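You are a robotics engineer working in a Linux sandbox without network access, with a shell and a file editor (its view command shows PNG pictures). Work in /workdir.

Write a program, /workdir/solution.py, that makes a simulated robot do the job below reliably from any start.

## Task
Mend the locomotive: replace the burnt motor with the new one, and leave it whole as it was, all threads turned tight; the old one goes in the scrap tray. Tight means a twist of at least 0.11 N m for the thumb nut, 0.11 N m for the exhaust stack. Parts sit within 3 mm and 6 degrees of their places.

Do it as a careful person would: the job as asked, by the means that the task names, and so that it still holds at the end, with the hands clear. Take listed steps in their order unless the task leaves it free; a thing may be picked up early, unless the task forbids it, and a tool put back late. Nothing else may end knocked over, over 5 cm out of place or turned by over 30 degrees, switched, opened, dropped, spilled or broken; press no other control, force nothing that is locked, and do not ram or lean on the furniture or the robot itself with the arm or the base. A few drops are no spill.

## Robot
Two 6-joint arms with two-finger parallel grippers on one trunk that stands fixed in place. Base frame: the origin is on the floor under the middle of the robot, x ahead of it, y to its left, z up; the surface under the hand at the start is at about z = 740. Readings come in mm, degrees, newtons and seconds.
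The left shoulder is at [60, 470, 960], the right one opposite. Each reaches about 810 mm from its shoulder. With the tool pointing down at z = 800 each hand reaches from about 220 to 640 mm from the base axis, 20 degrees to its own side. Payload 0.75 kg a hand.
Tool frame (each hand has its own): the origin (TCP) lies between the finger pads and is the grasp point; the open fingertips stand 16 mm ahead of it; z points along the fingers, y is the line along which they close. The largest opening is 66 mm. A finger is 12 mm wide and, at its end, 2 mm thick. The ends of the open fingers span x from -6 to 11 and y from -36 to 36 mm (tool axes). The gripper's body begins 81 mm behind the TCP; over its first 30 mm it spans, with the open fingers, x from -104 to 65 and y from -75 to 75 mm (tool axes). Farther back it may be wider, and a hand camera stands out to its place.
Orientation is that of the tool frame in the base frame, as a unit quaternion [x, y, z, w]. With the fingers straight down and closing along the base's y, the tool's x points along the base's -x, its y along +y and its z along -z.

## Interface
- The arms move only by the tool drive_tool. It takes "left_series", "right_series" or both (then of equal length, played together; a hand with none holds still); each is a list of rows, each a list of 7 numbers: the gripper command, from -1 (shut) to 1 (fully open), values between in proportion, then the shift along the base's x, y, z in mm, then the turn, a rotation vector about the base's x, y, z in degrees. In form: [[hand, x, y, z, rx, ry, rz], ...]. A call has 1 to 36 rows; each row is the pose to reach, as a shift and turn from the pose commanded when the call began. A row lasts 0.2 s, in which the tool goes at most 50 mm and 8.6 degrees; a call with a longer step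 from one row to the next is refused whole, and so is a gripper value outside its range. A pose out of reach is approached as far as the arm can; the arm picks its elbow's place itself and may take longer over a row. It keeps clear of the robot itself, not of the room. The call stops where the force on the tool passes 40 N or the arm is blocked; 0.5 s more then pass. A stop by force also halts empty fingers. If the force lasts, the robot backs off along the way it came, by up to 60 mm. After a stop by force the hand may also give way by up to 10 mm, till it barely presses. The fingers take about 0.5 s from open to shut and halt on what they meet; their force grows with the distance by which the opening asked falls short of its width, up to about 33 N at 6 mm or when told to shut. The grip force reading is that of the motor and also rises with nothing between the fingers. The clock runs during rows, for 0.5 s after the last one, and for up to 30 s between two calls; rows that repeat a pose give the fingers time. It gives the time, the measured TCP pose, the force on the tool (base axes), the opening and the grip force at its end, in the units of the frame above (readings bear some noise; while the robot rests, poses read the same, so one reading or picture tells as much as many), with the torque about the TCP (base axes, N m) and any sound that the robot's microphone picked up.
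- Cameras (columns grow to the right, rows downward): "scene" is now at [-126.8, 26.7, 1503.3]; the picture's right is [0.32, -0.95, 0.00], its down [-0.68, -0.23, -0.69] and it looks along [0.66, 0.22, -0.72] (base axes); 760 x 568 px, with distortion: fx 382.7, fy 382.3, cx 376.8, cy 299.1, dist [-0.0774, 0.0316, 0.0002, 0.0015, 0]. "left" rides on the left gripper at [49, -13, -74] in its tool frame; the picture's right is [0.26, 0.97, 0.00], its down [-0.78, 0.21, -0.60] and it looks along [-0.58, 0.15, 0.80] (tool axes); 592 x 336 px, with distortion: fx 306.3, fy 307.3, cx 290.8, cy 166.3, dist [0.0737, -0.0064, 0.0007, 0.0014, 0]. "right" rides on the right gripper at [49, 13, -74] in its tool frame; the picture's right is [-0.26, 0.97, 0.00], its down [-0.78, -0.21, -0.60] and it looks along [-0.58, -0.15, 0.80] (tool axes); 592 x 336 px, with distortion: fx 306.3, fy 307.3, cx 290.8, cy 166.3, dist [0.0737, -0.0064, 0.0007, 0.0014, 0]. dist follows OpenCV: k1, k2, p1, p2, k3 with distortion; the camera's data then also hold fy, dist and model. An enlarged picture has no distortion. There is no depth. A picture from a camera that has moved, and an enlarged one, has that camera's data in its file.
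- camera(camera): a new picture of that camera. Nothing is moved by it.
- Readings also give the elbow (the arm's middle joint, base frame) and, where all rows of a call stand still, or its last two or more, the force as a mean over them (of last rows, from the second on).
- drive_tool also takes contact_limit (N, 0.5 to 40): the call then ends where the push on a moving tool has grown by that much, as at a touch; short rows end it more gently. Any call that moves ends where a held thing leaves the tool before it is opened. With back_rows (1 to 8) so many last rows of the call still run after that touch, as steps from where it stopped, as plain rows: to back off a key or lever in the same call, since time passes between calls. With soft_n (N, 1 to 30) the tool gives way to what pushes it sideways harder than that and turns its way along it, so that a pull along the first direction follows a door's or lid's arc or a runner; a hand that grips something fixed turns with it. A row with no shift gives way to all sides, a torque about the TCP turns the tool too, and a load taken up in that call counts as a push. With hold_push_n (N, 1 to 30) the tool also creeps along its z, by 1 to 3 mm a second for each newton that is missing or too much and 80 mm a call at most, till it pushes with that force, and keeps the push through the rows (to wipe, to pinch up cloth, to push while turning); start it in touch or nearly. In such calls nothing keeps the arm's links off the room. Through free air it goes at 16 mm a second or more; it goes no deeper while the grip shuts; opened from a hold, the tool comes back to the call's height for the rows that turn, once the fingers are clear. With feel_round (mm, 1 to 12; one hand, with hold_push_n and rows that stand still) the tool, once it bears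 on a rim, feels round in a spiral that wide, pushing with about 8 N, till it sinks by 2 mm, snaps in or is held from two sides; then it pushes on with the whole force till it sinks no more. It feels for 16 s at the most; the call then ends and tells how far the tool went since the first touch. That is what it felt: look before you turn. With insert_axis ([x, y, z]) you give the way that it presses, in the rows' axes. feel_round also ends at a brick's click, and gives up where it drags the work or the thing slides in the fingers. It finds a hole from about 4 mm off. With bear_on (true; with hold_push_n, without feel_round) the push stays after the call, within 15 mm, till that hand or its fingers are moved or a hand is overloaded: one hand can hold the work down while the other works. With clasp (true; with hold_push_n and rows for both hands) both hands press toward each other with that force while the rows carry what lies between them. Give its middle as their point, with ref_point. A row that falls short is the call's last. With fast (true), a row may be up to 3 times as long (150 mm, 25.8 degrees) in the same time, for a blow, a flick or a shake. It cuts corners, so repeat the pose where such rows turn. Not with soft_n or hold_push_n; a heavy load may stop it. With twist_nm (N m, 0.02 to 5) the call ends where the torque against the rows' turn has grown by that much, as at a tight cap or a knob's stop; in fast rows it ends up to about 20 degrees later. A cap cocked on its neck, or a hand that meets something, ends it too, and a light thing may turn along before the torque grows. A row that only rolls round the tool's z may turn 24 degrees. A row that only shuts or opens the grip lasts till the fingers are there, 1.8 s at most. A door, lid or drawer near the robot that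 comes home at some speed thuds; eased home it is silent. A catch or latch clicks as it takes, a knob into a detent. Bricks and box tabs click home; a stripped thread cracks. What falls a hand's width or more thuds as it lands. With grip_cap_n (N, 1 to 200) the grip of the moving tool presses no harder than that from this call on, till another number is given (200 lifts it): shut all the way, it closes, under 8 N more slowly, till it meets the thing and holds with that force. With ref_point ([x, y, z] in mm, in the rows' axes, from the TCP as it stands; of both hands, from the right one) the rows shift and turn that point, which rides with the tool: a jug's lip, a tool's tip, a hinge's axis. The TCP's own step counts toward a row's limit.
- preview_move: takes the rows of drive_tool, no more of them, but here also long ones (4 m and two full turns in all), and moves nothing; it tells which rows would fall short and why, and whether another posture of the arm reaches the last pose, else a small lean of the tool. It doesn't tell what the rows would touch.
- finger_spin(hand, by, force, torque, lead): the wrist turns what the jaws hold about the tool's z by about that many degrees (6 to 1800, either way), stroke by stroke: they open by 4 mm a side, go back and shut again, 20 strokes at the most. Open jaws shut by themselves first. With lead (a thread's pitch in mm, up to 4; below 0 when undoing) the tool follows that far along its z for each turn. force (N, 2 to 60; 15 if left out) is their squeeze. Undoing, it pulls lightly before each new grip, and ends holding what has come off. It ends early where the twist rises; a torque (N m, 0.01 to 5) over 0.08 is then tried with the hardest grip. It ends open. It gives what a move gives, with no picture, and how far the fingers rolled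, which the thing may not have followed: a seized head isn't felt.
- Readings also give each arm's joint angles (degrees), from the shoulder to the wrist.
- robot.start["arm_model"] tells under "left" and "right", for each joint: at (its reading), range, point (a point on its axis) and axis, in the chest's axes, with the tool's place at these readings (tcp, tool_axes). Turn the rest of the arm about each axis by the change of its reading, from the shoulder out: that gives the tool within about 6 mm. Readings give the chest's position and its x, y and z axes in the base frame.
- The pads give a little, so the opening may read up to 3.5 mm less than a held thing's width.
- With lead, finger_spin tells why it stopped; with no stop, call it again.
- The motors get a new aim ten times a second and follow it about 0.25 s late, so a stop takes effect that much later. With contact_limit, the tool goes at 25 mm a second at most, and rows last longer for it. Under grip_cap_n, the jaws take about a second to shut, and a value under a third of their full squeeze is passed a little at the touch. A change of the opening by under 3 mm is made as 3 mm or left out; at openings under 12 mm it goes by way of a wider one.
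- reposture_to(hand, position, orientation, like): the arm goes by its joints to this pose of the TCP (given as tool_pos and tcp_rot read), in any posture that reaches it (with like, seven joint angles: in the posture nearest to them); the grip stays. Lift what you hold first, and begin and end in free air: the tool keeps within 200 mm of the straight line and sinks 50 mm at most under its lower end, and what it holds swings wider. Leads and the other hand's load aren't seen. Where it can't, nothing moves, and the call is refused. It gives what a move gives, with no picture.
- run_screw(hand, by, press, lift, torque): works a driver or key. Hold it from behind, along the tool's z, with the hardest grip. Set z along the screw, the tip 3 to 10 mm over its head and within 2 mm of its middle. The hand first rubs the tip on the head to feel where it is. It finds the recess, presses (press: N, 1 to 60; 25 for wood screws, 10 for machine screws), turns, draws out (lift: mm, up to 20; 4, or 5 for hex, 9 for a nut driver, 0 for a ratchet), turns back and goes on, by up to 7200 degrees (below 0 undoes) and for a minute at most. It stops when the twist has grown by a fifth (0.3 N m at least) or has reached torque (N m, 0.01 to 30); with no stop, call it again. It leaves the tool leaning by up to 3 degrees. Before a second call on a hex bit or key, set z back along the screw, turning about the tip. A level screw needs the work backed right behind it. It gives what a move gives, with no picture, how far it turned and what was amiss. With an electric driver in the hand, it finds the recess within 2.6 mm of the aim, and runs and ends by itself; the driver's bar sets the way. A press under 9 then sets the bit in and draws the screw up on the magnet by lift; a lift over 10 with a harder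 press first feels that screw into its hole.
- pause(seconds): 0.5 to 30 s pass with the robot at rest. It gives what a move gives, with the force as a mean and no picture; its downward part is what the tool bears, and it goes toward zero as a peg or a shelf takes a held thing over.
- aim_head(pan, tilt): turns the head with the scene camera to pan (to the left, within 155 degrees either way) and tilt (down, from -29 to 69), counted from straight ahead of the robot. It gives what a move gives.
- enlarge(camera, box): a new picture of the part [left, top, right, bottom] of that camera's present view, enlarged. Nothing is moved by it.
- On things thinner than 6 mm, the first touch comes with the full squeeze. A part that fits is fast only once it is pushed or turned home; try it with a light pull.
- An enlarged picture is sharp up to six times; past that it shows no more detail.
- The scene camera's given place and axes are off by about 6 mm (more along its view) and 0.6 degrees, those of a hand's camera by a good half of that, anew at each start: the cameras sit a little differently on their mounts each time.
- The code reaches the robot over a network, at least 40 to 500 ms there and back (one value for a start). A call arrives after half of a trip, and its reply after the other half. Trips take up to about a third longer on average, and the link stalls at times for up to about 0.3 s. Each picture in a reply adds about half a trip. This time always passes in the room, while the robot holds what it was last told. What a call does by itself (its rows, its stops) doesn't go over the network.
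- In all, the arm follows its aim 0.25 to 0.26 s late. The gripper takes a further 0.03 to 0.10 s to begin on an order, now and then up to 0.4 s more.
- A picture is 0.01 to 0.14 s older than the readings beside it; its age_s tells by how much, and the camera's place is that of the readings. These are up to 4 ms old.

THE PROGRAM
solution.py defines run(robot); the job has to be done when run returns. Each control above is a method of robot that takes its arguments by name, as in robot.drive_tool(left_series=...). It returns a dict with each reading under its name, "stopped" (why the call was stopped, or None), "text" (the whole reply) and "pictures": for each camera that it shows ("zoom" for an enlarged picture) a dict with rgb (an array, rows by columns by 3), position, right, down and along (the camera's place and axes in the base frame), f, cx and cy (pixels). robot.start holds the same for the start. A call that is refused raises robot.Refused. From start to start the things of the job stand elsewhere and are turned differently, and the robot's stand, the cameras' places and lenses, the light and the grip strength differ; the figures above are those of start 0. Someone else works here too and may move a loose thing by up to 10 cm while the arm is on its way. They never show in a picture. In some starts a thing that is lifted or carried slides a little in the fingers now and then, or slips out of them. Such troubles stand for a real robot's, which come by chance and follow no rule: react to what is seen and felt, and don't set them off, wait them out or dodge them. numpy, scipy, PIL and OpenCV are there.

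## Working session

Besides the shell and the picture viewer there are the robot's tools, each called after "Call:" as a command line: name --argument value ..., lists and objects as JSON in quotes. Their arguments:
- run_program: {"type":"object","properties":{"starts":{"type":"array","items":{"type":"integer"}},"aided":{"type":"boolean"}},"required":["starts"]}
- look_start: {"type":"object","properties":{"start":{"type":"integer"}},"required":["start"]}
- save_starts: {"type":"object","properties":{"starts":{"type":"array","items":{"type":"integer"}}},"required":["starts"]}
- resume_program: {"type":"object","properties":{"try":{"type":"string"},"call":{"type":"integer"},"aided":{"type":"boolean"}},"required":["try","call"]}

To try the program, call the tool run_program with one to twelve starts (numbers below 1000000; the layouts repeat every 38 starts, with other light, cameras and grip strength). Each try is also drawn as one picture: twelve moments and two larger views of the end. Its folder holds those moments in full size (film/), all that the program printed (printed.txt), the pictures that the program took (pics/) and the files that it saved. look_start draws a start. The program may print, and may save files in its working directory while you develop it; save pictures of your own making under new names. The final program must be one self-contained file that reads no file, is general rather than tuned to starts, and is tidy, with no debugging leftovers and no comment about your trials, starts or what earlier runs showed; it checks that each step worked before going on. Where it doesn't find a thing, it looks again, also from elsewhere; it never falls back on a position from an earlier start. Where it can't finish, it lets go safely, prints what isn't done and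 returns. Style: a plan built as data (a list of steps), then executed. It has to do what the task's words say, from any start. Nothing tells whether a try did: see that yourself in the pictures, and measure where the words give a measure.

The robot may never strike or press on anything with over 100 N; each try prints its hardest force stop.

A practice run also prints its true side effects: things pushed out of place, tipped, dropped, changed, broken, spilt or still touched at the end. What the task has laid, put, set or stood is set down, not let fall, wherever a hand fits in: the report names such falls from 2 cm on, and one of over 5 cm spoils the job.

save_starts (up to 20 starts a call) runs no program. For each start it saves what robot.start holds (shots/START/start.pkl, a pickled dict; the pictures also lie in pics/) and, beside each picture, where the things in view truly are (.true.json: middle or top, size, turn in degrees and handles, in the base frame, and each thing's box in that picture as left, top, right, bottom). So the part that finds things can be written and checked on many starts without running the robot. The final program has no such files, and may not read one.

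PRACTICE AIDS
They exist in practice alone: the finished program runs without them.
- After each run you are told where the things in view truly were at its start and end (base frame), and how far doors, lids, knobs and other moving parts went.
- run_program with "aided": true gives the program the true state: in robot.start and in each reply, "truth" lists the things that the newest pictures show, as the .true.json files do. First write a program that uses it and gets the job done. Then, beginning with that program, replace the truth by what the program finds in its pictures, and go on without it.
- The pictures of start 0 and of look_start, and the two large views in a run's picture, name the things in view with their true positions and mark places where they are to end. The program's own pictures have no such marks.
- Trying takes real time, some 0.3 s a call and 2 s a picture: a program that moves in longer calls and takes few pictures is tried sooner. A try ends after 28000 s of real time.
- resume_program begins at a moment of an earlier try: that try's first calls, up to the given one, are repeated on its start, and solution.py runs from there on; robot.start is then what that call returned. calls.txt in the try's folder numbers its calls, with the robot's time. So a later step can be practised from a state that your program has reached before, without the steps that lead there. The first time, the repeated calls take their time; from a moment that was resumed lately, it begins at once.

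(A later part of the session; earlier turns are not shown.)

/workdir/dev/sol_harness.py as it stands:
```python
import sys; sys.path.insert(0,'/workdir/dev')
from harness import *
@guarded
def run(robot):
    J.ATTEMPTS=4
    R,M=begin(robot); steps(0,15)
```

```bash
cd /workdir/dev; cat vis.py
```

```text
import math
import cv2
import numpy as np
from scipy.spatial import ConvexHull
from scipy.spatial.transform import Rotation


# ---------------------------------------------------------------- poses

def rot(vector):
    """Rotation matrix of a rotation vector in degrees."""
    return cv2.Rodrigues(np.radians(np.asarray(vector, float)))[0]


def rotvec(matrix):
    return np.degrees(Rotation.from_matrix(matrix[:3, :3]).as_rotvec())


def pose(position=(0, 0, 0), rotation=None):
    T = np.eye(4)
    T[:3, 3] = position
    if rotation is not None:
        T[:3, :3] = rotation
    return T


def inv(T):
    return pose(-T[:3, :3].T @ T[:3, 3], T[:3, :3].T)


def apply(T, points):
    return np.asarray(points, float) @ T[:3, :3].T + T[:3, 3]


def twist(x, pivot):
    """The motion that turns by x[3:] about the pivot and shifts by x[:3]."""
    R = rot(x[3:])
    return pose(pivot - R @ pivot + x[:3], R)


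def offset(A, B):
    """Shift and turn that lead from pose A to pose B."""
    return np.r_[B[:3, 3] - A[:3, 3], rotvec(B[:3, :3] @ A[:3, :3].T)]


# ---------------------------------------------------------------- shapes

def box(x, y, z):
    return np.array([(a, b, c) for a in x for b in y for c in z], float)


def drum(radius, z, at=(0, 0), sides=28):
    angles = np.arange(sides) * 2 * math.pi / sides
    radius = radius * (1 + 3.3 / sides ** 2)
    return np.array([(at[0] + radius * math.cos(a), at[1] + radius * math.sin(a), h) for h in z for a in angles])


class Shape:
    """A rigid thing made of convex solids, each given as (corners, colour). A solid without a colour only hides."""

    def __init__(self, solids):
        self.solids, corners, edges, normals = [], [], [], []
        self.middles = np.array([points.mean(0) for points, _ in solids])
        self.radii = np.array([np.linalg.norm(points - points.mean(0), axis=1).max() for points, _ in solids])
        count = 0
        for points, colour in solids:
            hull = ConvexHull(points)
            planes = hull.equations
            self.solids.append((planes[np.unique(planes.round(4) + 0.0, axis=0, return_index=True)[1]], colour))
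            for a, face in enumerate(hull.simplices):
                for k, b in enumerate(hull.neighbors[a]):
                    if colour is not None and a < b and planes[a, :3] @ planes[b, :3] < 0.99999:
                        edges.append(np.delete(face, k) + count)
                        normals.append((planes[a, :3], planes[b, :3]))
            corners.append(points)
            count += len(points)
        self.corners = np.vstack(corners)
        self.edges = np.array(edges, int).reshape(-1, 2)
        self.normals = np.array(normals).reshape(-1, 2, 3)
        self.sharp = (self.normals[:, 0] * self.normals[:, 1]).sum(1) < 0.85


def cast(bodies, eye, rays):
    """Distance, shaded colour (NaN where unknown) and body index of what each unit ray meets first."""
    depth = np.full(len(rays), np.inf)
    colours = np.full((len(rays), 3), np.nan)
    owner = np.full(len(rays), -1)
    for index, (shape, T) in enumerate(bodies):
        origin, local = apply(inv(T), eye), rays @ T[:3, :3]
        reach = shape.middles - origin
        span = (reach ** 2).sum(1) - shape.radii ** 2
        passing = reach @ local.T > np.where(span > 0, np.sqrt(np.abs(span)), -np.inf)[:, None]
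        for k in np.flatnonzero(passing.any(1)):
            (planes, colour), near = shape.solids[k], np.flatnonzero(passing[k])
            slope = local[near] @ planes[:, :3].T
            slope[np.abs(slope) < 1e-9] = 1e-9
            t = -(planes[:, :3] @ origin + planes[:, 3]) / slope
            entries = np.where(slope < 0, t, -np.inf)
            entry = entries.max(1)
            hit = (entry < np.where(slope > 0, t, np.inf).min(1)) & (entry > 0) & (entry < depth[near])
            near = near[hit]
            depth[near], owner[near] = entry[hit], index
            if colour is None:
                colours[near] = np.nan
            else:
                upward = planes[entries[hit].argmax(1), :3] @ T[2, :3]
                colours[near] = np.outer(0.65 + 0.35 * upward, colour)
    return depth, colours, owner


# ---------------------------------------------------------------- pictures

TONES = np.array([[1 / 3, 1 / 3, 1 / 3], [1.6, -1.6, 0], [0.8, 0.8, -1.6]], np.float32)


def tones(rgb):
    """Log brightness and two colour ratios: their steps at an edge do not depend on the light's strength or cast."""
    return np.log(np.asarray(rgb, np.float32) + 20) @ TONES.T


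class View:
    """A picture with its lens and the camera's pose (x right, y down, z along the view)."""

    def __init__(self, picture):
        self.rgb = np.asarray(picture["rgb"])
        self.height, self.width = self.rgb.shape[:2]
        self.f = picture["f"]
        self.K = np.array([[self.f, 0, picture["cx"]], [0, picture.get("fy", self.f), picture["cy"]], [0, 0, 1.0]])
        self.dist = np.array(picture.get("dist", np.zeros(5)), float)
        axes = np.array([picture["right"], picture["down"], picture["along"]], float).T
        self.pose = pose(picture["position"], Rotation.from_matrix(axes).as_matrix())
        self.smooth = cv2.GaussianBlur(self.rgb.astype(np.float32), (0, 0), 0.6)
        self.tones = tones(self.smooth)

    def project(self, points):
        local = apply(inv(self.pose), points)
        xy = local[..., :2] / np.maximum(local[..., 2:], 1e-6)
        x, y = np.clip(xy[..., 0], -1.8, 1.8), np.clip(xy[..., 1], -1.8, 1.8)
        k1, k2, p1, p2, k3 = self.dist
        r2 = x * x + y * y
        gain = 1 + r2 * (k1 + r2 * (k2 + r2 * k3))
        bent = np.stack([x * gain + 2 * p1 * x * y + p2 * (r2 + 2 * x * x),
                         y * gain + 2 * p2 * x * y + p1 * (r2 + 2 * y * y)], -1)
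        return bent * self.K.diagonal()[:2] + self.K[:2, 2]

    def rays(self, pixels):
        xy = cv2.undistortPoints(np.asarray(pixels, float).reshape(-1, 1, 2), self.K, self.dist)[:, 0]
        rays = np.c_[xy, np.ones(len(xy))] @ self.pose[:3, :3].T
        return rays / np.linalg.norm(rays, axis=1, keepdims=True)

    def on_level(self, pixels, z):
        """Where the rays of these pixels meet the level plane at height z."""
        eye, rays = self.pose[:3, 3], self.rays(pixels)
        return eye + rays * ((z - eye[2]) / rays[:, 2:])

    def inside(self, pixels, margin=0):
        return ((pixels >= margin) & (pixels <= np.array([self.width, self.height]) - 1 - margin)).all(-1)


def sample(image, pixels):
    pixels = pixels.astype(np.float32)
    return cv2.remap(image, pixels[..., 0], pixels[..., 1], cv2.INTER_LINEAR, borderMode=cv2.BORDER_REPLICATE)


# ---------------------------------------------------------------- fitting shapes to pictures

def outline(view, bodies, wanted, spacing=4.0):
    """Points on the visible edges of the wanted bodies, with their normals in the picture and the tone step to expect."""
    eye = view.pose[:3, 3]
    found = []
    for index in wanted:
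        shape, T = bodies[index]
        ends = shape.corners[shape.edges]
        facing = np.einsum("ekc,ec->ek", shape.normals, apply(inv(T), eye) - ends[:, 0]) > 0
        shown = np.flatnonzero((facing[:, 0] != facing[:, 1]) | (facing.all(1) & shape.sharp))
        if not len(shown):
            continue
        ends = apply(T, ends[shown])
        along = ends[:, 1] - ends[:, 0]
        length = np.linalg.norm(along, axis=1)
        closest = ends[:, 0] + along * np.clip(((eye - ends[:, 0]) * along).sum(1) / length ** 2, 0, 1)[:, None]
        steps = np.r_[0, np.cumsum(length * view.f / np.linalg.norm(closest - eye, axis=1) / spacing)]
        marks = np.arange(0.5, steps[-1])
        edge = np.searchsorted(steps, marks) - 1
        share = (marks - steps[edge]) / np.diff(steps)[edge]
        found.append(np.c_[ends[edge, 0] + along[edge] * share[:, None], along[edge] / length[edge, None],
                           np.full(len(edge), index), shown[edge], share])
    found = np.vstack(found) if found else np.zeros((0, 9))
    found = found[((found[:, :3] - eye) @ view.pose[:3, 2] > 15) & view.inside(view.project(found[:, :3]), 3)]
    if not len(found):
        return found[:, :3], found[:, :2], found[:, :3], found[:, 6:]
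    points = found[:, :3]
    pixels = view.project(points)
    tangent = view.project(points + 0.2 * found[:, 3:6]) - pixels
    normal = tangent[:, ::-1] * (1, -1) / (np.linalg.norm(tangent, axis=1, keepdims=True) + 1e-9)
    distance = np.linalg.norm(points - eye, axis=1)
    depth, colours, _ = cast(bodies, eye, np.vstack([(points - eye) / distance[:, None],
                                                     view.rays(pixels - 1.5 * normal), view.rays(pixels + 1.5 * normal)]))
    depth, colours = depth.reshape(3, -1), colours.reshape(3, -1, 3)
    step = tones(colours[2]) - tones(colours[1])
    keep = (depth[0] > distance - 0.15) & (np.linalg.norm(np.nan_to_num(step), axis=1) > 0.15)
    return points[keep], normal[keep], step[keep], found[keep, 6:]


def search_edges(view, pixels, normal, step, reach):
    """For each point: how far along its normal the picture shows the expected step, and how well it does (0 to 1)."""
    shifts = np.arange(-reach - 2, reach + 2.1, 0.5)
    line = pixels[:, None] + normal[:, None] * shifts[:, None]
    profile = sample(view.tones, line)
    change = profile[:, 4:] - profile[:, :-4]
    size = np.linalg.norm(step, axis=1, keepdims=True)
    agreement = np.einsum("nsc,nc->ns", change, step / size)
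    quality = np.tanh(np.maximum(agreement, 0) / (0.08 + 0.25 * size)) * np.clip(agreement / (np.linalg.norm(change, axis=2) + 1e-6), 0, 1)
    peak = (agreement[:, 2:-2] >= agreement[:, 1:-3]) & (agreement[:, 2:-2] >= agreement[:, 3:-1])
    rating = quality[:, 2:-2] * peak * np.exp(-0.5 * (shifts[4:-4] / (0.8 * reach)) ** 2)
    best = rating.argmax(1) + 2
    rows = np.arange(len(best))[:, None]
    plain = sample(view.smooth, line)
    slope = (plain[:, 3:-1] - plain[:, 1:-3])[rows, best[:, None] + np.arange(-2, 3)]
    weight = np.maximum(np.einsum("nsc,nc->ns", slope, slope[:, 2]), 0)
    weight = (weight - 0.8 * weight.min(1, keepdims=True)) + 1e-6
    fine = weight @ np.arange(-1, 1.1, 0.5) / weight.sum(1)
    return shifts[best + 2] + 1.2 * fine, quality[rows[:, 0], best] * (rating.max(1) > 0.1)


def jacobian(view, points, normal, pivot):
    base = view.project(points)
    return np.stack([((view.project(apply(twist(0.02 * unit, pivot), points)) - base) * normal).sum(1) / 0.02
                     for unit in np.eye(6)], 1)


def coarse_guesses(view, points, normal, step, reach, turns, count):
    """The best few shifts and turns of the outline in the picture, as displacements of its points."""
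    blur = max(1.2, reach / 14)
    stride = max(1, round(blur * 0.8))
    pixels = view.project(points)
    middle = pixels.mean(0)
    span = np.linalg.norm(pixels - middle, axis=1).max() + reach + 3 * blur
    low, high = (np.clip(middle + side * span, 0, (view.width, view.height)).astype(int) for side in (-1, 1))
    soft = cv2.GaussianBlur(view.tones[low[1]:high[1], low[0]:high[0]], (0, 0), blur)
    gy, gx = np.gradient(soft * 2.5 * blur, axis=(0, 1))
    pad = int(reach) + 2
    field = np.pad(np.concatenate([gx, gy], 2), ((pad, pad), (pad, pad), (0, 0)))
    grid = np.arange(-(int(reach) // stride), int(reach) // stride + 1) * stride
    pick = np.unique(np.linspace(0, len(points) - 1, 260).astype(int))
    size = np.linalg.norm(step[pick], axis=1)
    probe = (normal[pick, :, None] * (step[pick] / size[:, None])[:, None]).reshape(-1, 6).astype(np.float32)
    guesses = []
    for turn in turns:
        turned = middle + (pixels - middle) @ rot((0, 0, turn))[:2, :2].T
        at = np.clip(turned[pick].round().astype(int), low, high - 1) - low + pad
        patches = field[at[:, 1, None, None] + grid[:, None], at[:, 0, None, None] + grid]
        response = np.einsum("nyxc,nc->nyx", patches, probe) / (0.08 + 0.4 * size[:, None, None])
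        score = np.tanh(response).clip(-0.3).mean(0).astype(np.float32)
        for y, x in np.argwhere(score == cv2.dilate(score, np.ones((5, 5)))):
            guesses.append((score[y, x], turned + (grid[x], grid[y]) - pixels))
    guesses.sort(key=lambda guess: -guess[0])
    chosen = []
    for _, shift in guesses[:60]:
        if all(np.abs(shift - other).max() > 3 * blur for other in chosen):
            chosen.append(shift)
    return chosen[:count]


class Fit:
    """The motion that lays some bodies on their edges in a picture; `score` is the share of the outline that was found."""

    def __init__(self, x, pivot, score=0.0, count=0, info=None):
        self.x, self.pivot, self.motion, self.score, self.count = x, pivot, twist(x, pivot), score, count
        self.info = np.zeros((6, 6)) if info is None else info

    def doubt(self, view):
        """The covariance of a small thing's shift and turn: its distance from the camera is the least sure."""
        ray = 0.015 * np.r_[self.pivot - view.pose[:3, 3], 0, 0, 0]
        return np.linalg.inv(self.info + 0.05 * np.eye(6)) + 0.04 * np.eye(6) + np.outer(ray, ray)


def refine(view, bodies, moving, pivot, sigma, x, reaches):
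    """Gauss-Newton on the edge distances, from the motion x, with a prior of the given spread around no motion."""
    prior = np.diag(1 / np.square(sigma))
    for reach in reaches:
        motion = twist(x, pivot)
        moved = [(shape, motion @ T if i in moving else T) for i, (shape, T) in enumerate(bodies)]
        points, normal, step, _ = outline(view, moved, moving)
        if len(points) < 8:
            return Fit(x, pivot)
        for _ in range(2):
            pixels = view.project(points)
            gap, quality = search_edges(view, pixels, normal, step, reach)
            J = jacobian(view, points, normal, pivot + x[:3])
            dx = np.zeros(6)
            for scale in (reach, reach / 2, reach / 4, reach / 4):
                weight = quality / (1 + ((gap - J @ dx) / scale) ** 2) ** 2
                info = (J.T * weight) @ J / (1.0 + 0.4 * reach) ** 2
                dx = np.linalg.solve(info + prior, (J.T * weight) @ gap / (1.0 + 0.4 * reach) ** 2 - prior @ x)
            points = apply(twist(dx, pivot + x[:3]), points)
            x = np.r_[x[:3] + dx[:3], rotvec(rot(dx[3:]) @ rot(x[3:]))]
    support = quality * np.exp(-0.5 * ((gap - J @ dx) / 0.8) ** 2)
    return Fit(x, pivot, support.mean(), len(points), info)


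def fit(view, bodies, moving, pivot, sigma, reach=0, turns=(0,), tries=3):
    """Move the given bodies together till they match the picture; with a reach (pixels), first search that far."""
    sigma, pivot = np.asarray(sigma, float), np.asarray(pivot, float)
    starts = [np.zeros(6)]
    points, normal, step, _ = outline(view, bodies, moving)
    if reach and len(points) >= 8:
        J = np.vstack([jacobian(view, points, np.tile(axis, (len(points), 1)), pivot) for axis in np.eye(2)])
        starts = [np.linalg.solve(J.T @ J / len(points) + np.diag(4 / sigma ** 2), J.T @ shift.T.ravel() / len(points))
                  for shift in coarse_guesses(view, points, normal, step, reach, turns, tries)]
    fits = [refine(view, bodies, moving, pivot, sigma, x, (8, 4) if reach > 15 else (4,)) for x in starts]
    best = max(fits, key=lambda f: f.score * f.count ** 0.25 * math.exp(-0.004 * np.sum((f.x / sigma) ** 2)))
    return refine(view, bodies, moving, pivot, sigma, best.x, (3, 2))
```

```bash
cd /workdir; cp dev/sol_harness.py solution.py
```

```text
(no output)
```

Call:
run_program --starts '[26,29,22,23,20]' --aided true

```text
start 26: the program ran to its end; ended at 1584 s after 1195 calls; force stops 0; side effects: none; picture: runs/055_start26/film.png
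truly, at the start (base frame, mm): new motor middle [442.0, 353.0, 774.0], turned 49.0 degrees; engine bonnet middle [385.0, 77.0, 825.0], turned -90.0 degrees; locomotive cab middle [385.0, 173.0, 846.0], turned -90.0 degrees; exhaust stack middle [385.0, 19.0, 872.0], turned -90.0 degrees; scrap tray top [435.0, -185.0, 756.0], turned 90.0 degrees; locomotive chassis middle [385.0, 105.0, 814.0], turned -90.0 degrees; scrap tray middle [435.0, -185.0, 763.0], turned -90.0 degrees; locomotive project board middle [350.0, 105.0, 760.0], turned -90.0 degrees; locomotive leaflet middle [668.0, 101.0, 873.0], turned -90.0 degrees
truly, at the end (base frame, mm): engine bonnet middle [385.0, 76.0, 825.0], turned -90.0 degrees; locomotive cab middle [385.0, 172.0, 846.0], turned -90.0 degrees; exhaust stack middle [384.0, 18.0, 872.0], turned 37.0 degrees; burnt motor middle [432.0, -181.0, 778.0], turned 90.0 degrees; scrap tray top [435.0, -185.0, 756.0], turned 90.0 degrees; green t-shirt middle [551.0, -497.0, 776.0], its own corners (two of the hem, then the upper outer ends) [[631.0, -500.0, 743.0], [556.0, -519.0, 741.0], [533.0, -397.0, 741.0], [611.0, -568.0, 743.0]], the middle of its top edge [458.0, -443.0, 742.0], 17% lying open; duster middle [480.0, 663.0, 757.0], its own corners [[500.0, 675.0, 741.0], [548.0, 733.0, 741.0], [475.0, 715.0, 743.0], [454.0, 560.0, 742.0]], 33% lying open

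start 29: the program ran to its end; ended at 948 s after 659 calls; force stops 0; side effects: none; picture: runs/055_start29/film.png
truly, at the start (base frame, mm): new motor middle [471.0, 348.0, 774.0], turned -18.0 degrees; engine bonnet middle [485.0, 77.0, 825.0], turned -90.0 degrees; locomotive cab middle [485.0, 173.0, 846.0], turned -90.0 degrees; exhaust stack middle [485.0, 19.0, 872.0], turned -90.0 degrees; scrap tray top [535.0, -185.0, 756.0], turned 90.0 degrees; locomotive chassis middle [485.0, 105.0, 814.0], turned -90.0 degrees; locomotive project board middle [450.0, 105.0, 760.0], turned -90.0 degrees; scrap tray middle [535.0, -185.0, 763.0], turned -90.0 degrees
truly, at the end (base frame, mm): new motor middle [471.0, 348.0, 774.0], turned -18.0 degrees; ballast weight middle [565.0, 388.0, 757.0], turned -90.0 degrees; engine bonnet middle [336.0, 148.0, 783.0], turned -90.0 degrees; locomotive cab middle [349.0, 319.0, 804.0], turned -90.0 degrees; thumb nut middle [334.0, -49.0, 758.0], turned 23.0 degrees; thumb nut middle [392.0, -15.0, 758.0], turned -56.0 degrees; exhaust stack middle [345.0, 14.0, 768.0], turned 125.0 degrees; burnt motor middle [366.0, -107.0, 764.0], turned -61.0 degrees; scrap tray top [535.0, -185.0, 756.0], turned 90.0 degrees; scrap tray middle [535.0, -185.0, 763.0], turned -90.0 degrees; locomotive project board middle [450.0, 105.0, 760.0], turned -90.0 degrees; locomotive chassis middle [485.0, 104.0, 814.0], turned -90.0 degrees; duster middle [580.0, 663.0, 757.0], its own corners [[600.0, 675.0, 741.0], [648.0, 733.0, 741.0], [575.0, 715.0, 743.0], [554.0, 560.0, 742.0]], 33% lying open; locomotive leaflet middle [754.0, 86.0, 873.0], turned -82.0 degrees

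start 22: the program ran to its end; ended at 1791 s after 1215 calls; force stops 0; side effects: none; picture: runs/055_start22/film.png
truly, at the start (base frame, mm): new motor middle [422.0, 280.0, 774.0], turned -14.0 degrees; engine bonnet middle [385.0, 27.0, 825.0], turned -90.0 degrees; locomotive cab middle [385.0, 123.0, 846.0], turned -90.0 degrees; exhaust stack middle [385.0, -31.0, 872.0], turned -90.0 degrees; scrap tray top [435.0, -235.0, 756.0], turned 90.0 degrees; locomotive chassis middle [385.0, 55.0, 814.0], turned -90.0 degrees; locomotive project board middle [350.0, 55.0, 760.0], turned -90.0 degrees; scrap tray middle [435.0, -235.0, 763.0], turned -90.0 degrees; locomotive leaflet middle [623.0, 60.0, 873.0], turned -89.0 degrees
truly, at the end (base frame, mm): engine bonnet middle [385.0, 27.0, 825.0], turned -90.0 degrees; locomotive cab middle [385.0, 124.0, 846.0], turned -90.0 degrees; exhaust stack middle [385.0, -30.0, 872.0], turned -9.0 degrees; burnt motor middle [436.0, -235.0, 778.0], turned 91.0 degrees; scrap tray top [435.0, -235.0, 756.0], turned 90.0 degrees; duster middle [480.0, 613.0, 757.0], its own corners [[500.0, 625.0, 741.0], [548.0, 683.0, 741.0], [475.0, 665.0, 743.0], [454.0, 510.0, 742.0]], 33% lying open; green t-shirt middle [551.0, -547.0, 776.0], its own corners (two of the hem, then the upper outer ends) [[631.0, -550.0, 743.0], [556.0, -569.0, 741.0], [533.0, -447.0, 741.0], [611.0, -618.0, 743.0]], the middle of its top edge [458.0, -493.0, 742.0], 17% lying open; scrap tray middle [435.0, -235.0, 763.0], turned -90.0 degrees

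start 23: the program ran to its end; ended at 2096 s after 1099 calls; force stops 0; side effects: none; picture: runs/055_start23/film.png
truly, at the start (base frame, mm): new motor middle [482.0, 156.0, 764.0], turned -2.0 degrees; engine bonnet middle [435.0, -123.0, 825.0], turned -90.0 degrees; locomotive cab middle [435.0, -27.0, 846.0], turned -90.0 degrees; exhaust stack middle [435.0, -181.0, 872.0], turned -90.0 degrees; scrap tray top [485.0, -385.0, 756.0], turned 90.0 degrees; locomotive chassis middle [435.0, -95.0, 814.0], turned -90.0 degrees; locomotive project board middle [400.0, -95.0, 760.0], turned -90.0 degrees; scrap tray middle [485.0, -385.0, 763.0], turned -90.0 degrees; locomotive leaflet middle [680.0, -77.0, 873.0], turned -92.0 degrees
truly, at the end (base frame, mm): new motor middle [360.0, 136.0, 764.0], turned 90.0 degrees; ballast weight middle [525.0, -122.0, 757.0], turned -90.0 degrees; engine bonnet middle [285.0, -35.0, 783.0], turned -90.0 degrees; locomotive cab middle [301.0, -341.0, 804.0], turned -90.0 degrees; thumb nut middle [442.0, -275.0, 758.0], turned -105.0 degrees; thumb nut middle [339.0, -215.0, 758.0], turned 100.0 degrees; exhaust stack middle [297.0, -183.0, 768.0], turned -34.0 degrees; burnt motor middle [485.0, -384.0, 778.0], turned -150.0 degrees; scrap tray top [485.0, -385.0, 756.0], turned 90.0 degrees; scrap tray middle [485.0, -385.0, 763.0], turned -90.0 degrees; duster middle [530.0, 463.0, 757.0], its own corners [[550.0, 475.0, 741.0], [598.0, 533.0, 741.0], [525.0, 515.0, 743.0], [504.0, 360.0, 742.0]], 33% lying open; green t-shirt middle [601.0, -697.0, 776.0], its own corners (two of the hem, then the upper outer ends) [[681.0, -700.0, 743.0], [606.0, -719.0, 741.0], [583.0, -597.0, 741.0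], [661.0, -768.0, 743.0]], the middle of its top edge [508.0, -643.0, 742.0], 17% lying open

start 20: the program ran to its end; ended at 1522 s after 1196 calls; force stops 0; side effects: none; picture: runs/055_start20/film.png
truly, at the start (base frame, mm): new motor middle [433.0, 200.0, 774.0], turned -167.0 degrees; engine bonnet middle [485.0, -73.0, 825.0], turned -90.0 degrees; locomotive cab middle [485.0, 23.0, 846.0], turned -90.0 degrees; exhaust stack middle [485.0, -131.0, 872.0], turned -90.0 degrees; scrap tray top [535.0, -335.0, 756.0], turned 90.0 degrees; locomotive chassis middle [485.0, -45.0, 814.0], turned -90.0 degrees; locomotive project board middle [450.0, -45.0, 760.0], turned -90.0 degrees
truly, at the end (base frame, mm): new motor middle [485.0, -58.0, 801.0], turned -109.0 degrees; ballast weight middle [485.0, -57.0, 829.0], turned -89.0 degrees; engine bonnet middle [332.0, -310.0, 783.0], turned -90.0 degrees; locomotive cab middle [350.0, 20.0, 804.0], turned -90.0 degrees; thumb nut middle [486.0, -26.0, 840.0], turned 179.0 degrees; thumb nut middle [485.0, -90.0, 840.0], turned 85.0 degrees; exhaust stack middle [345.0, -135.0, 768.0], turned 46.0 degrees; burnt motor middle [534.0, -333.0, 778.0], turned 90.0 degrees; scrap tray top [535.0, -335.0, 756.0], turned 90.0 degrees; scrap tray middle [535.0, -335.0, 763.0], turned -90.0 degrees; locomotive project board middle [450.0, -45.0, 760.0], turned -90.0 degrees; locomotive chassis middle [485.0, -44.0, 814.0], turned -90.0 degrees; duster middle [580.0, 513.0, 757.0], its own corners [[600.0, 525.0, 741.0], [648.0, 583.0, 741.0], [575.0, 565.0, 743.0], [554.0, 411.0, 742.0]], 33% lying open
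```

```bash
cd /workdir; for s in 26 22; do echo "=== $s"; grep -n -E "^!!|STOP|plan|recovered|search|STEP|press" runs/055_start$s/out.txt | cut -c1-230 | head -90; done
```

```text
=== 26
1:STEP 0 get_ready locomotive
4:   11 search tray [  49.5 -290.5  760.2] t0 | true tray [  50. -290.  763.] y-90 t0
5:   11 search new motor [ 57.  248.4 782.3] t0 | true new motor [ 57. 248. 774.] y49 t0
16:STEP 1 set_aside cab
17:   plan cab  care 1 left pitch 0 J6 [41, 19] stretch [456, 251] from [  0.   72.3 794. ] t0 to [-107.6  281.   752. ] t0 lean [0. 0.] [0. 0.]
22:   56 press (3,) {} foot [-108.1  281.4  753.6] F [0.4, -0.3, 2.4] | 
25:STEP 2 set_aside stack
56:   193 press (3,) {} foot [-139.5  -89.6  754.2] F [0.2, -0.6, 6.6] | 
60:STEP 3 set_aside bonnet
61:   plan bonnet  care 1 left pitch 0 J6 [139, 146] stretch [511, 395] from [  0.  -28.1 794. ] t0 to [-107.4   29.9  752. ] t0 lean [0. 0.] [0. 0.]
65:   223 press (3,) {} foot [-105.    26.5  753.6] F [-1.9, 3.3, 4.4] | 
68:STEP 4 set_aside rear nut
99:   349 press (3,) {} foot [ -92.5 -162.2  752.4] F [-3.0, 5.0, 9.3] | 
102:STEP 5 set_aside front nut
134:   472 press (3,) {} foot [ -96.5 -119.9  752.8] F [0.0, 1.4, 9.3] | 
137:STEP 6 set_aside ballast
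138:   plan ballast  care 1 left pitch 0 J6 [139, 117] stretch [499, 453] from [  0. -14. 824.] t0 to [ 78.9 148.2 752. ] t0 lean [0. 0.] [0. 0.]
142:   501 press (3,) {} foot [ 80.5 145.9 751. ] F [-6.9, 2.7, 4.3] | 
145:STEP 7 scrap burnt motor
146:   plan burnt motor  care 1 right pitch 26 J6 [139, -37] stretch [572, 539] from [  0. -14. 779.] t0 to [  50.3 -290.3  756. ] t0 lean [ 0. 26.] [ -0.1 -26. ]
154:   534 press (3,) {} foot [  49.1 -288.4  753.9] F [0.8, 1.4, 6.3] | 
157:STEP 8 put_on new motor
158:   plan new motor  care 1 left pitch 0 J6 [16, -11] stretch [399, 500] from [ 57.5 248.6 752. ] t0 to [  0. -14. 779.] t0 lean [ 0. -0.] [0. 0.]
178:   585 press (4,) {} foot [  0.3 -13.4 779.7] F [-1.4, 0.4, 7.7] | 
182:STEP 9 put_on ballast
183:   plan ballast  care 1 left pitch 0 J6 [117, 139] stretch [456, 499] from [ 81.6 146.1 752. ] t0 to [  0. -14. 824.] t0 lean [ 0. -0.] [0. 0.]
222:   642 press (4,) {} foot [ -0.3 -14.1 824.9] F [-3.4, 4.9, 5.8] | 
226:STEP 10 screw_on front nut
228:   plan front nut  care 1 left pitch 1 J6 [-15, 152] stretch [535, 528] from [ -96.5 -122.   752. ] t0 to [  0. -46. 834.] t0 lean [ 0.2 -0.9] [-0.2  0.9]
250:   691 press (4,) {} foot [  1.3 -46.2 838.3] F [2.8, -0.8, 8.3] | 
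272:   STOP 784 drive_tool stopped in row 7 (left hand): the torque grew by the amount asked; the commanded pose is now the measured one
281:STEP 11 screw_on rear nut
283:   plan rear nut  care 1 left pitch 1 J6 [-8, 152] stretch [572, 479] from [ -93.4 -164.9  752. ] t0 to [  0.  18. 834.] t0 lean [ 0.3 -0.9] [-0.3  0.9]
303:   841 press (4,) {} foot [  0.9  18.5 837.7] F [0.5, 1.1, 7.7] | 
327:   STOP 941 drive_tool stopped in row 5 (left hand): the torque grew by the amount asked; the commanded pose is now the measured one
338:STEP 12 put_on bonnet
339:   plan bonnet  care 1 left pitch 0 J6 [147, 140] stretch [398, 509] from [-104.2   26.   751.9] t0 to [  0.  -28.1 794. ] t0 lean [ 0.1 -0. ] [0. 0.]
358:   1000 press (4,) {} foot [  0.5 -28.8 794.1] F [-0.1, 0.9, 8.4] | 
362:STEP 13 screw_on stack
364:   plan stack  care 1 left pitch 1 J6 [-103, 152] stretch [490, 565] from [-141.   -90.7  752. ] t0 to [  0.  -86.1 856. ] t0 lean [-0.9 -0.2] [-0.1  0.9]
385:   1050 press (4,) {} foot [  0.6 -88.4 859.5] F [1.9, -3.8, 6.1] | 
401:   STOP 1120 drive_tool stopped in row 15 (left hand): the torque grew by the amount asked; the commanded pose is now the measured one
410:STEP 14 put_on cab
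411:   plan cab  care 1 left pitch 0 J6 [20, 41] stretch [249, 455] from [-105.9  281.1  751.9] t0 to [  0.   72.3 794. ] t0 lean [-0. -0.] [0. 0.]
430:   1186 press (4,) {} foot [ -1.1  72.8 794.1] F [2.1, -2.6, 6.0] | 
=== 22
1:STEP 0 get_ready locomotive
4:   11 search tray [  49.5 -290.6  760.2] t0 | true tray [  50. -290.  763.] y-90 t0
5:   11 search new motor [ 36.9 225.4 782.3] t0 | true new motor [ 37. 225. 774.] y-14 t0
17:STEP 1 set_aside cab
18:   plan cab  care 1 left pitch 0 J6 [44, 15] stretch [492, 266] from [  0.   72.3 794. ] t0 to [-93.1 340.9 752. ] t0 lean [0. 0.] [0. 0.]
22:   54 press (3,) {} foot [-92.6 340.9 752.5] F [-0.2, -0.4, 2.4] | 
25:STEP 2 set_aside stack
56:   191 press (3,) {} foot [ -96.1 -207.8  752.6] F [-0.8, -0.8, 8.8] | 
59:STEP 3 set_aside bonnet
60:   plan bonnet  care 1 left pitch 0 J6 [141, 153] stretch [553, 563] from [  0.  -28.1 794. ] t0 to [ -93. -103.  752.] t0 lean [0. 0.] [0. 0.]
64:   219 press (3,) {} foot [ -92.2 -103.   751.9] F [-2.1, 3.4, 9.2] | 
67:STEP 4 set_aside rear nut
99:   348 press (3,) {} foot [-94.7 192.5 750.9] F [1.4, 0.3, 2.6] | 
102:STEP 5 set_aside front nut
137:   485 press (3,) {} foot [-93.   31.5 751.4] F [-0.4, 0.7, 7.2] | 
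140:STEP 6 set_aside ballast
141:   plan ballast  care 1 left pitch 0 J6 [141, 101] stretch [543, 390] from [  0. -14. 824.] t0 to [ 50.4 326.  752. ] t0 lean [0. 0.] [0. 0.]
145:   513 press (3,) {} foot [ 53.8 324.  752.3] F [-4.3, 0.5, 1.0] | 
148:STEP 7 scrap burnt motor
149:   plan burnt motor  care 1 right pitch 12 J6 [143, -47] stretch [570, 473] from [  0. -14. 779.] t0 to [  50.3 -290.1  756. ] t0 lean [ 0. 12.] [ -0. -12.]
155:   542 press (3,) {} foot [  51.9 -290.8  754.6] F [-0.3, -0.5, 7.0] | 
158:STEP 8 put_on new motor
159:   plan new motor  care 1 left pitch 0 J6 [-8, -9] stretch [417, 545] from [ 37.2 225.8 752. ] t0 to [  0. -14. 779.] t0 lean [-0. -0.] [0. 0.]
178:   591 press (4,) {} foot [  1.1 -14.2 779.2] F [-0.6, 1.2, 6.7] | 
182:STEP 9 put_on ballast
183:   plan ballast  care 1 left pitch 0 J6 [100, 141] stretch [394, 543] from [ 53.9 326.4 752. ] t0 to [  0. -14. 824.] t0 lean [0. 0.] [0. 0.]
203:   639 press (4,) {} foot [  0.7 -14.1 825.3] F [0.0, -1.2, 5.3] | 
207:STEP 10 screw_on front nut
209:   plan front nut  care 1 left pitch 1 J6 [6, 152] stretch [449, 573] from [-94.   31.7 752. ] t0 to [  0. -46. 834.] t0 lean [ 0.6 -0.7] [-0.1  0.9]
229:   682 press (4,) {} foot [  1.9 -46.  837.7] F [5.3, -6.3, 8.4] | 
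251:   STOP 777 drive_tool stopped in row 9 (left hand): the torque grew by the amount asked; the commanded pose is now the measured one
260:STEP 11 screw_on rear nut
262:   plan rear nut  care 1 left pitch 1 J6 [-6, 152] stretch [322, 522] from [-96.2 191.1 752. ] t0 to [  0.  18. 834.] t0 lean [ 0.6 -0.7] [-0.2  0.9]
266:!! 813 Trouble with the rear nut: the fingers hold nothing.
273:   821 search rear nut [-97.5 191.5 759.2] t0 | true thumb nut [-96. 192. 758.] y63 t0
274:   821 recovered rear nut [-97.5 191.5 759.2] t0  | true thumb nut [-96. 192. 758.] y63 t0
276:   plan rear nut  care 1 left pitch 1 J6 [-5, 152] stretch [321, 522] from [-97.5 191.5 752. ] t0 to [  0.  18. 834.] t0 lean [ 0.7 -0.7] [-0.2  0.9]
296:   851 press (4,) {} foot [  1.5  18.  838.6] F [3.6, -1.0, 8.0] | 
319:   STOP 947 drive_tool stopped in row 6 (left hand): the torque grew by the amount asked; the commanded pose is now the measured one
328:STEP 12 put_on bonnet
329:   plan bonnet  care 1 left pitch 0 J6 [154, 142] stretch [565, 554] from [ -94.3 -103.9  751.9] t0 to [  0.  -28.1 794. ] t0 lean [0.1 0. ] [0. 0.]
349:   1013 press (4,) {} foot [  2.6 -29.8 803.3] F [0.6, -0.6, 1.6] | 
358:   1029 press (4,) {} foot [  0.8 -29.5 795.2] F [3.1, -3.2, 5.9] | 
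362:STEP 13 screw_on stack
364:   plan stack  care 1 right pitch 1 J6 [0, -152] stretch [398, 563] from [ -93.9 -206.5  752. ] t0 to [  0.  -86.1 856. ] t0 lean [0.5 0.8] [-0.9 -0.4]
384:   1073 press (4,) {} foot [  0.4 -86.3 858.3] F [1.5, 0.2, 8.3] | 
398:   STOP 1141 drive_tool stopped in row 15 (right hand): the torque grew by the amount asked; the commanded pose is now the measured one
409:STEP 14 put_on cab
410:   plan cab  care 1 left pitch 0 J6 [15, 44] stretch [265, 492] from [-92.5 342.7 751.9] t0 to [  0.   72.3 794. ] t0 lean [-0.  -0.1] [0. 0.]
429:   1206 press (4,) {} foot [  0.5  72.7 793.5] F [0.7, 0.0, 7.1] | 
```

```bash
cd /workdir; for s in 29; do echo "=== $s"; sed -n '/STEP 7/,$p' runs/055_start$s/out.txt | cut -c1-250 | head -120; done; grep -h "^cpu\|== saved s14\|== saved fail" runs/055_start*/out.txt
```

```text
=== 29
STEP 7 scrap burnt motor
   plan burnt motor PREPARES care 1 left pitch 26 J6 [107, 145] stretch [512, 570] from [  0. -14. 779.] t0 to [-165.9 -237.3  752. ] t0 lean [ -0. -26.] [ -0. -26.]
   578 take_bearings/sight_loco loco x [ 0.8 -0.4  0.4  0.1  0.5 -0.2] s0.64 n749
   582 ease x4 miss [-0.3  0.3  0.8]
   588 shut gap 22.4 pad [  0.2 -14.  810.9] tilt [ -0.3 -25.7]
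   596 sight_held/sight burnt motor x [ 0.1  0.4 -0.1  0.3  0.4 -0.3] s0.66 n138
   598 press (3,) {} foot [-165.8 -241.5  751. ] F [1.6, -0.8, 6.6] | 
   plan burnt motor  care 1 right pitch 0 J6 [-6, 32] stretch [432, 564] from [-168.5 -241.   752. ] t0 to [  49.2 -289.7  756. ] t0 lean [-0.  0.] [-0.1  0. ]
   611 <genexpr>/sight burnt motor x [-3.  -0.6 -0.3  0.  -0.  -0. ] s0.04 n142
   611 <genexpr>/sight burnt motor x [-13.5  49.9   0.6  -0.   -0.1  -0.4] s0.61 n9
!! 611 Trouble with the burnt motor: the burnt motor is not where it was.
  File "/workdir/dev/job.py", line 483, in scrap
  File "/workdir/dev/job.py", line 314, in fetch
  File "/workdir/dev/job.py", line 275, in take
    raise Trouble(f"the {name} is not where it was")

== saved t611 call 611 t 848.8 real 1102
   619 search burnt motor [-113.2 -208.3  764.1] t89 | true burnt motor [-119. -212.  764.] y-61 t90
   619 recovered burnt motor [-113.2 -208.3  764.1] t89  | true burnt motor [-119. -212.  764.] y-61 t90
   plan burnt motor PREPARES care 1 right pitch 90 J6 [-159, -130] stretch [487, 454] from [-139.6 -223.   764.1] t89 to [-160.5 -237.3  764.1] t90 lean [0. 0.] [ 0. -0.]
   622 <genexpr>/sight burnt motor x [ 6.5  9.  -1.1 -0.   0.1 -1.6] s0.20 n157
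   622 <genexpr>/sight burnt motor x [ 4.3 12.2  0.3 -0.   0.   1.8] s0.19 n166
!! 622 Trouble with the burnt motor: the burnt motor is not where it was.
  File "/workdir/dev/job.py", line 483, in scrap
  File "/workdir/dev/job.py", line 314, in fetch
  File "/workdir/dev/job.py", line 275, in take
    raise Trouble(f"the {name} is not where it was")

== saved t622 call 622 t 871.0 real 1128
   630 search burnt motor [-113.9 -208.5  764.1] t90 | true burnt motor [-119. -212.  764.] y-61 t90
   630 recovered burnt motor [-113.9 -208.5  764.1] t90  | true burnt motor [-119. -212.  764.] y-61 t90
   plan burnt motor PREPARES care 1 right pitch 56 J6 [97, 34] stretch [378, 366] from [ -87.4 -193.9  764.1] t90 to [ -91.1 -276.8  752. ] t0 lean [29.3 15.7] [ 0. 56.]
   633 <genexpr>/sight burnt motor x [ 3.5  6.7  4.3  0.  -0.   2.4] s0.10 n156
   633 <genexpr>/sight burnt motor x [23.8 11.8  1.3 -0.   0.  -2.1] s0.15 n136
!! 633 Trouble with the burnt motor: the burnt motor is not where it was.
  File "/workdir/dev/job.py", line 483, in scrap
  File "/workdir/dev/job.py", line 314, in fetch
  File "/workdir/dev/job.py", line 275, in take
    raise Trouble(f"the {name} is not where it was")

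== saved t633 call 633 t 893.5 real 1155
   641 search burnt motor False False | true burnt motor [-119. -212.  764.] y-61 t90
   645 search burnt motor False False | true burnt motor [-119. -212.  764.] y-61 t90
   648 search burnt motor False False | true burnt motor [-119. -212.  764.] y-61 t90
   651 search burnt motor False False | true burnt motor [-119. -212.  764.] y-61 t90
   654 search burnt motor [-115.1 -201.9  764.1] t90 | true burnt motor [-119. -212.  764.] y-61 t90
   656 recovered burnt motor [-115.1 -201.9  764.1] t90  | true burnt motor [-119. -212.  764.] y-61 t90
   plan burnt motor PREPARES care 1 right pitch 90 J6 [-159, -130] stretch [490, 454] from [-141.4 -216.9  764.1] t90 to [-160.5 -237.3  764.1] t90 lean [-0. -0.] [ 0. -0.]
   659 <genexpr>/sight burnt motor x [ 3.4  3.4 -0.8  0.  -0.   1. ] s0.20 n158
   659 <genexpr>/sight burnt motor x [ 5.7  4.8  0.3 -0.   0.  -1.1] s0.21 n163
!! 659 Trouble with the burnt motor: the burnt motor is not where it was.
  File "/workdir/dev/job.py", line 483, in scrap
  File "/workdir/dev/job.py", line 314, in fetch
  File "/workdir/dev/job.py", line 275, in take
    raise Trouble(f"the {name} is not where it was")

== saved t659 call 659 t 948.1 real 1217
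Traceback (most recent call last):
  File "/workdir/dev/harness.py", line 122, in run
    try: P.runcall(f,robot) if P else f(robot)
                                      ~^^^^^^^
  File "solution.py", line 6, in run
    R,M=begin(robot); steps(0,15)
                      ~~~~~^^^^^^
  File "/workdir/dev/harness.py", line 116, in steps
    M.perform(action,name)
    ~~~~~~~~~^^^^^^^^^^^^^
  File "/workdir/dev/job.py", line 570, in perform
    raise Trouble(f"giving up on the {name}")
arm.Trouble: giving up on the burnt motor

== saved fail call 659 t 948.1 real 1217
cpu 103
== saved fail call 1196 t 1521.8 real 2066
cpu 128
== saved s14 call 1215 t 1788.9 real 2334
cpu 110
== saved fail call 1099 t 2094.6 real 2495
cpu 387
== saved s14 call 1195 t 1581.5 real 2187
cpu 110
== saved fail call 659 t 948.1 real 1217
cpu 103
```

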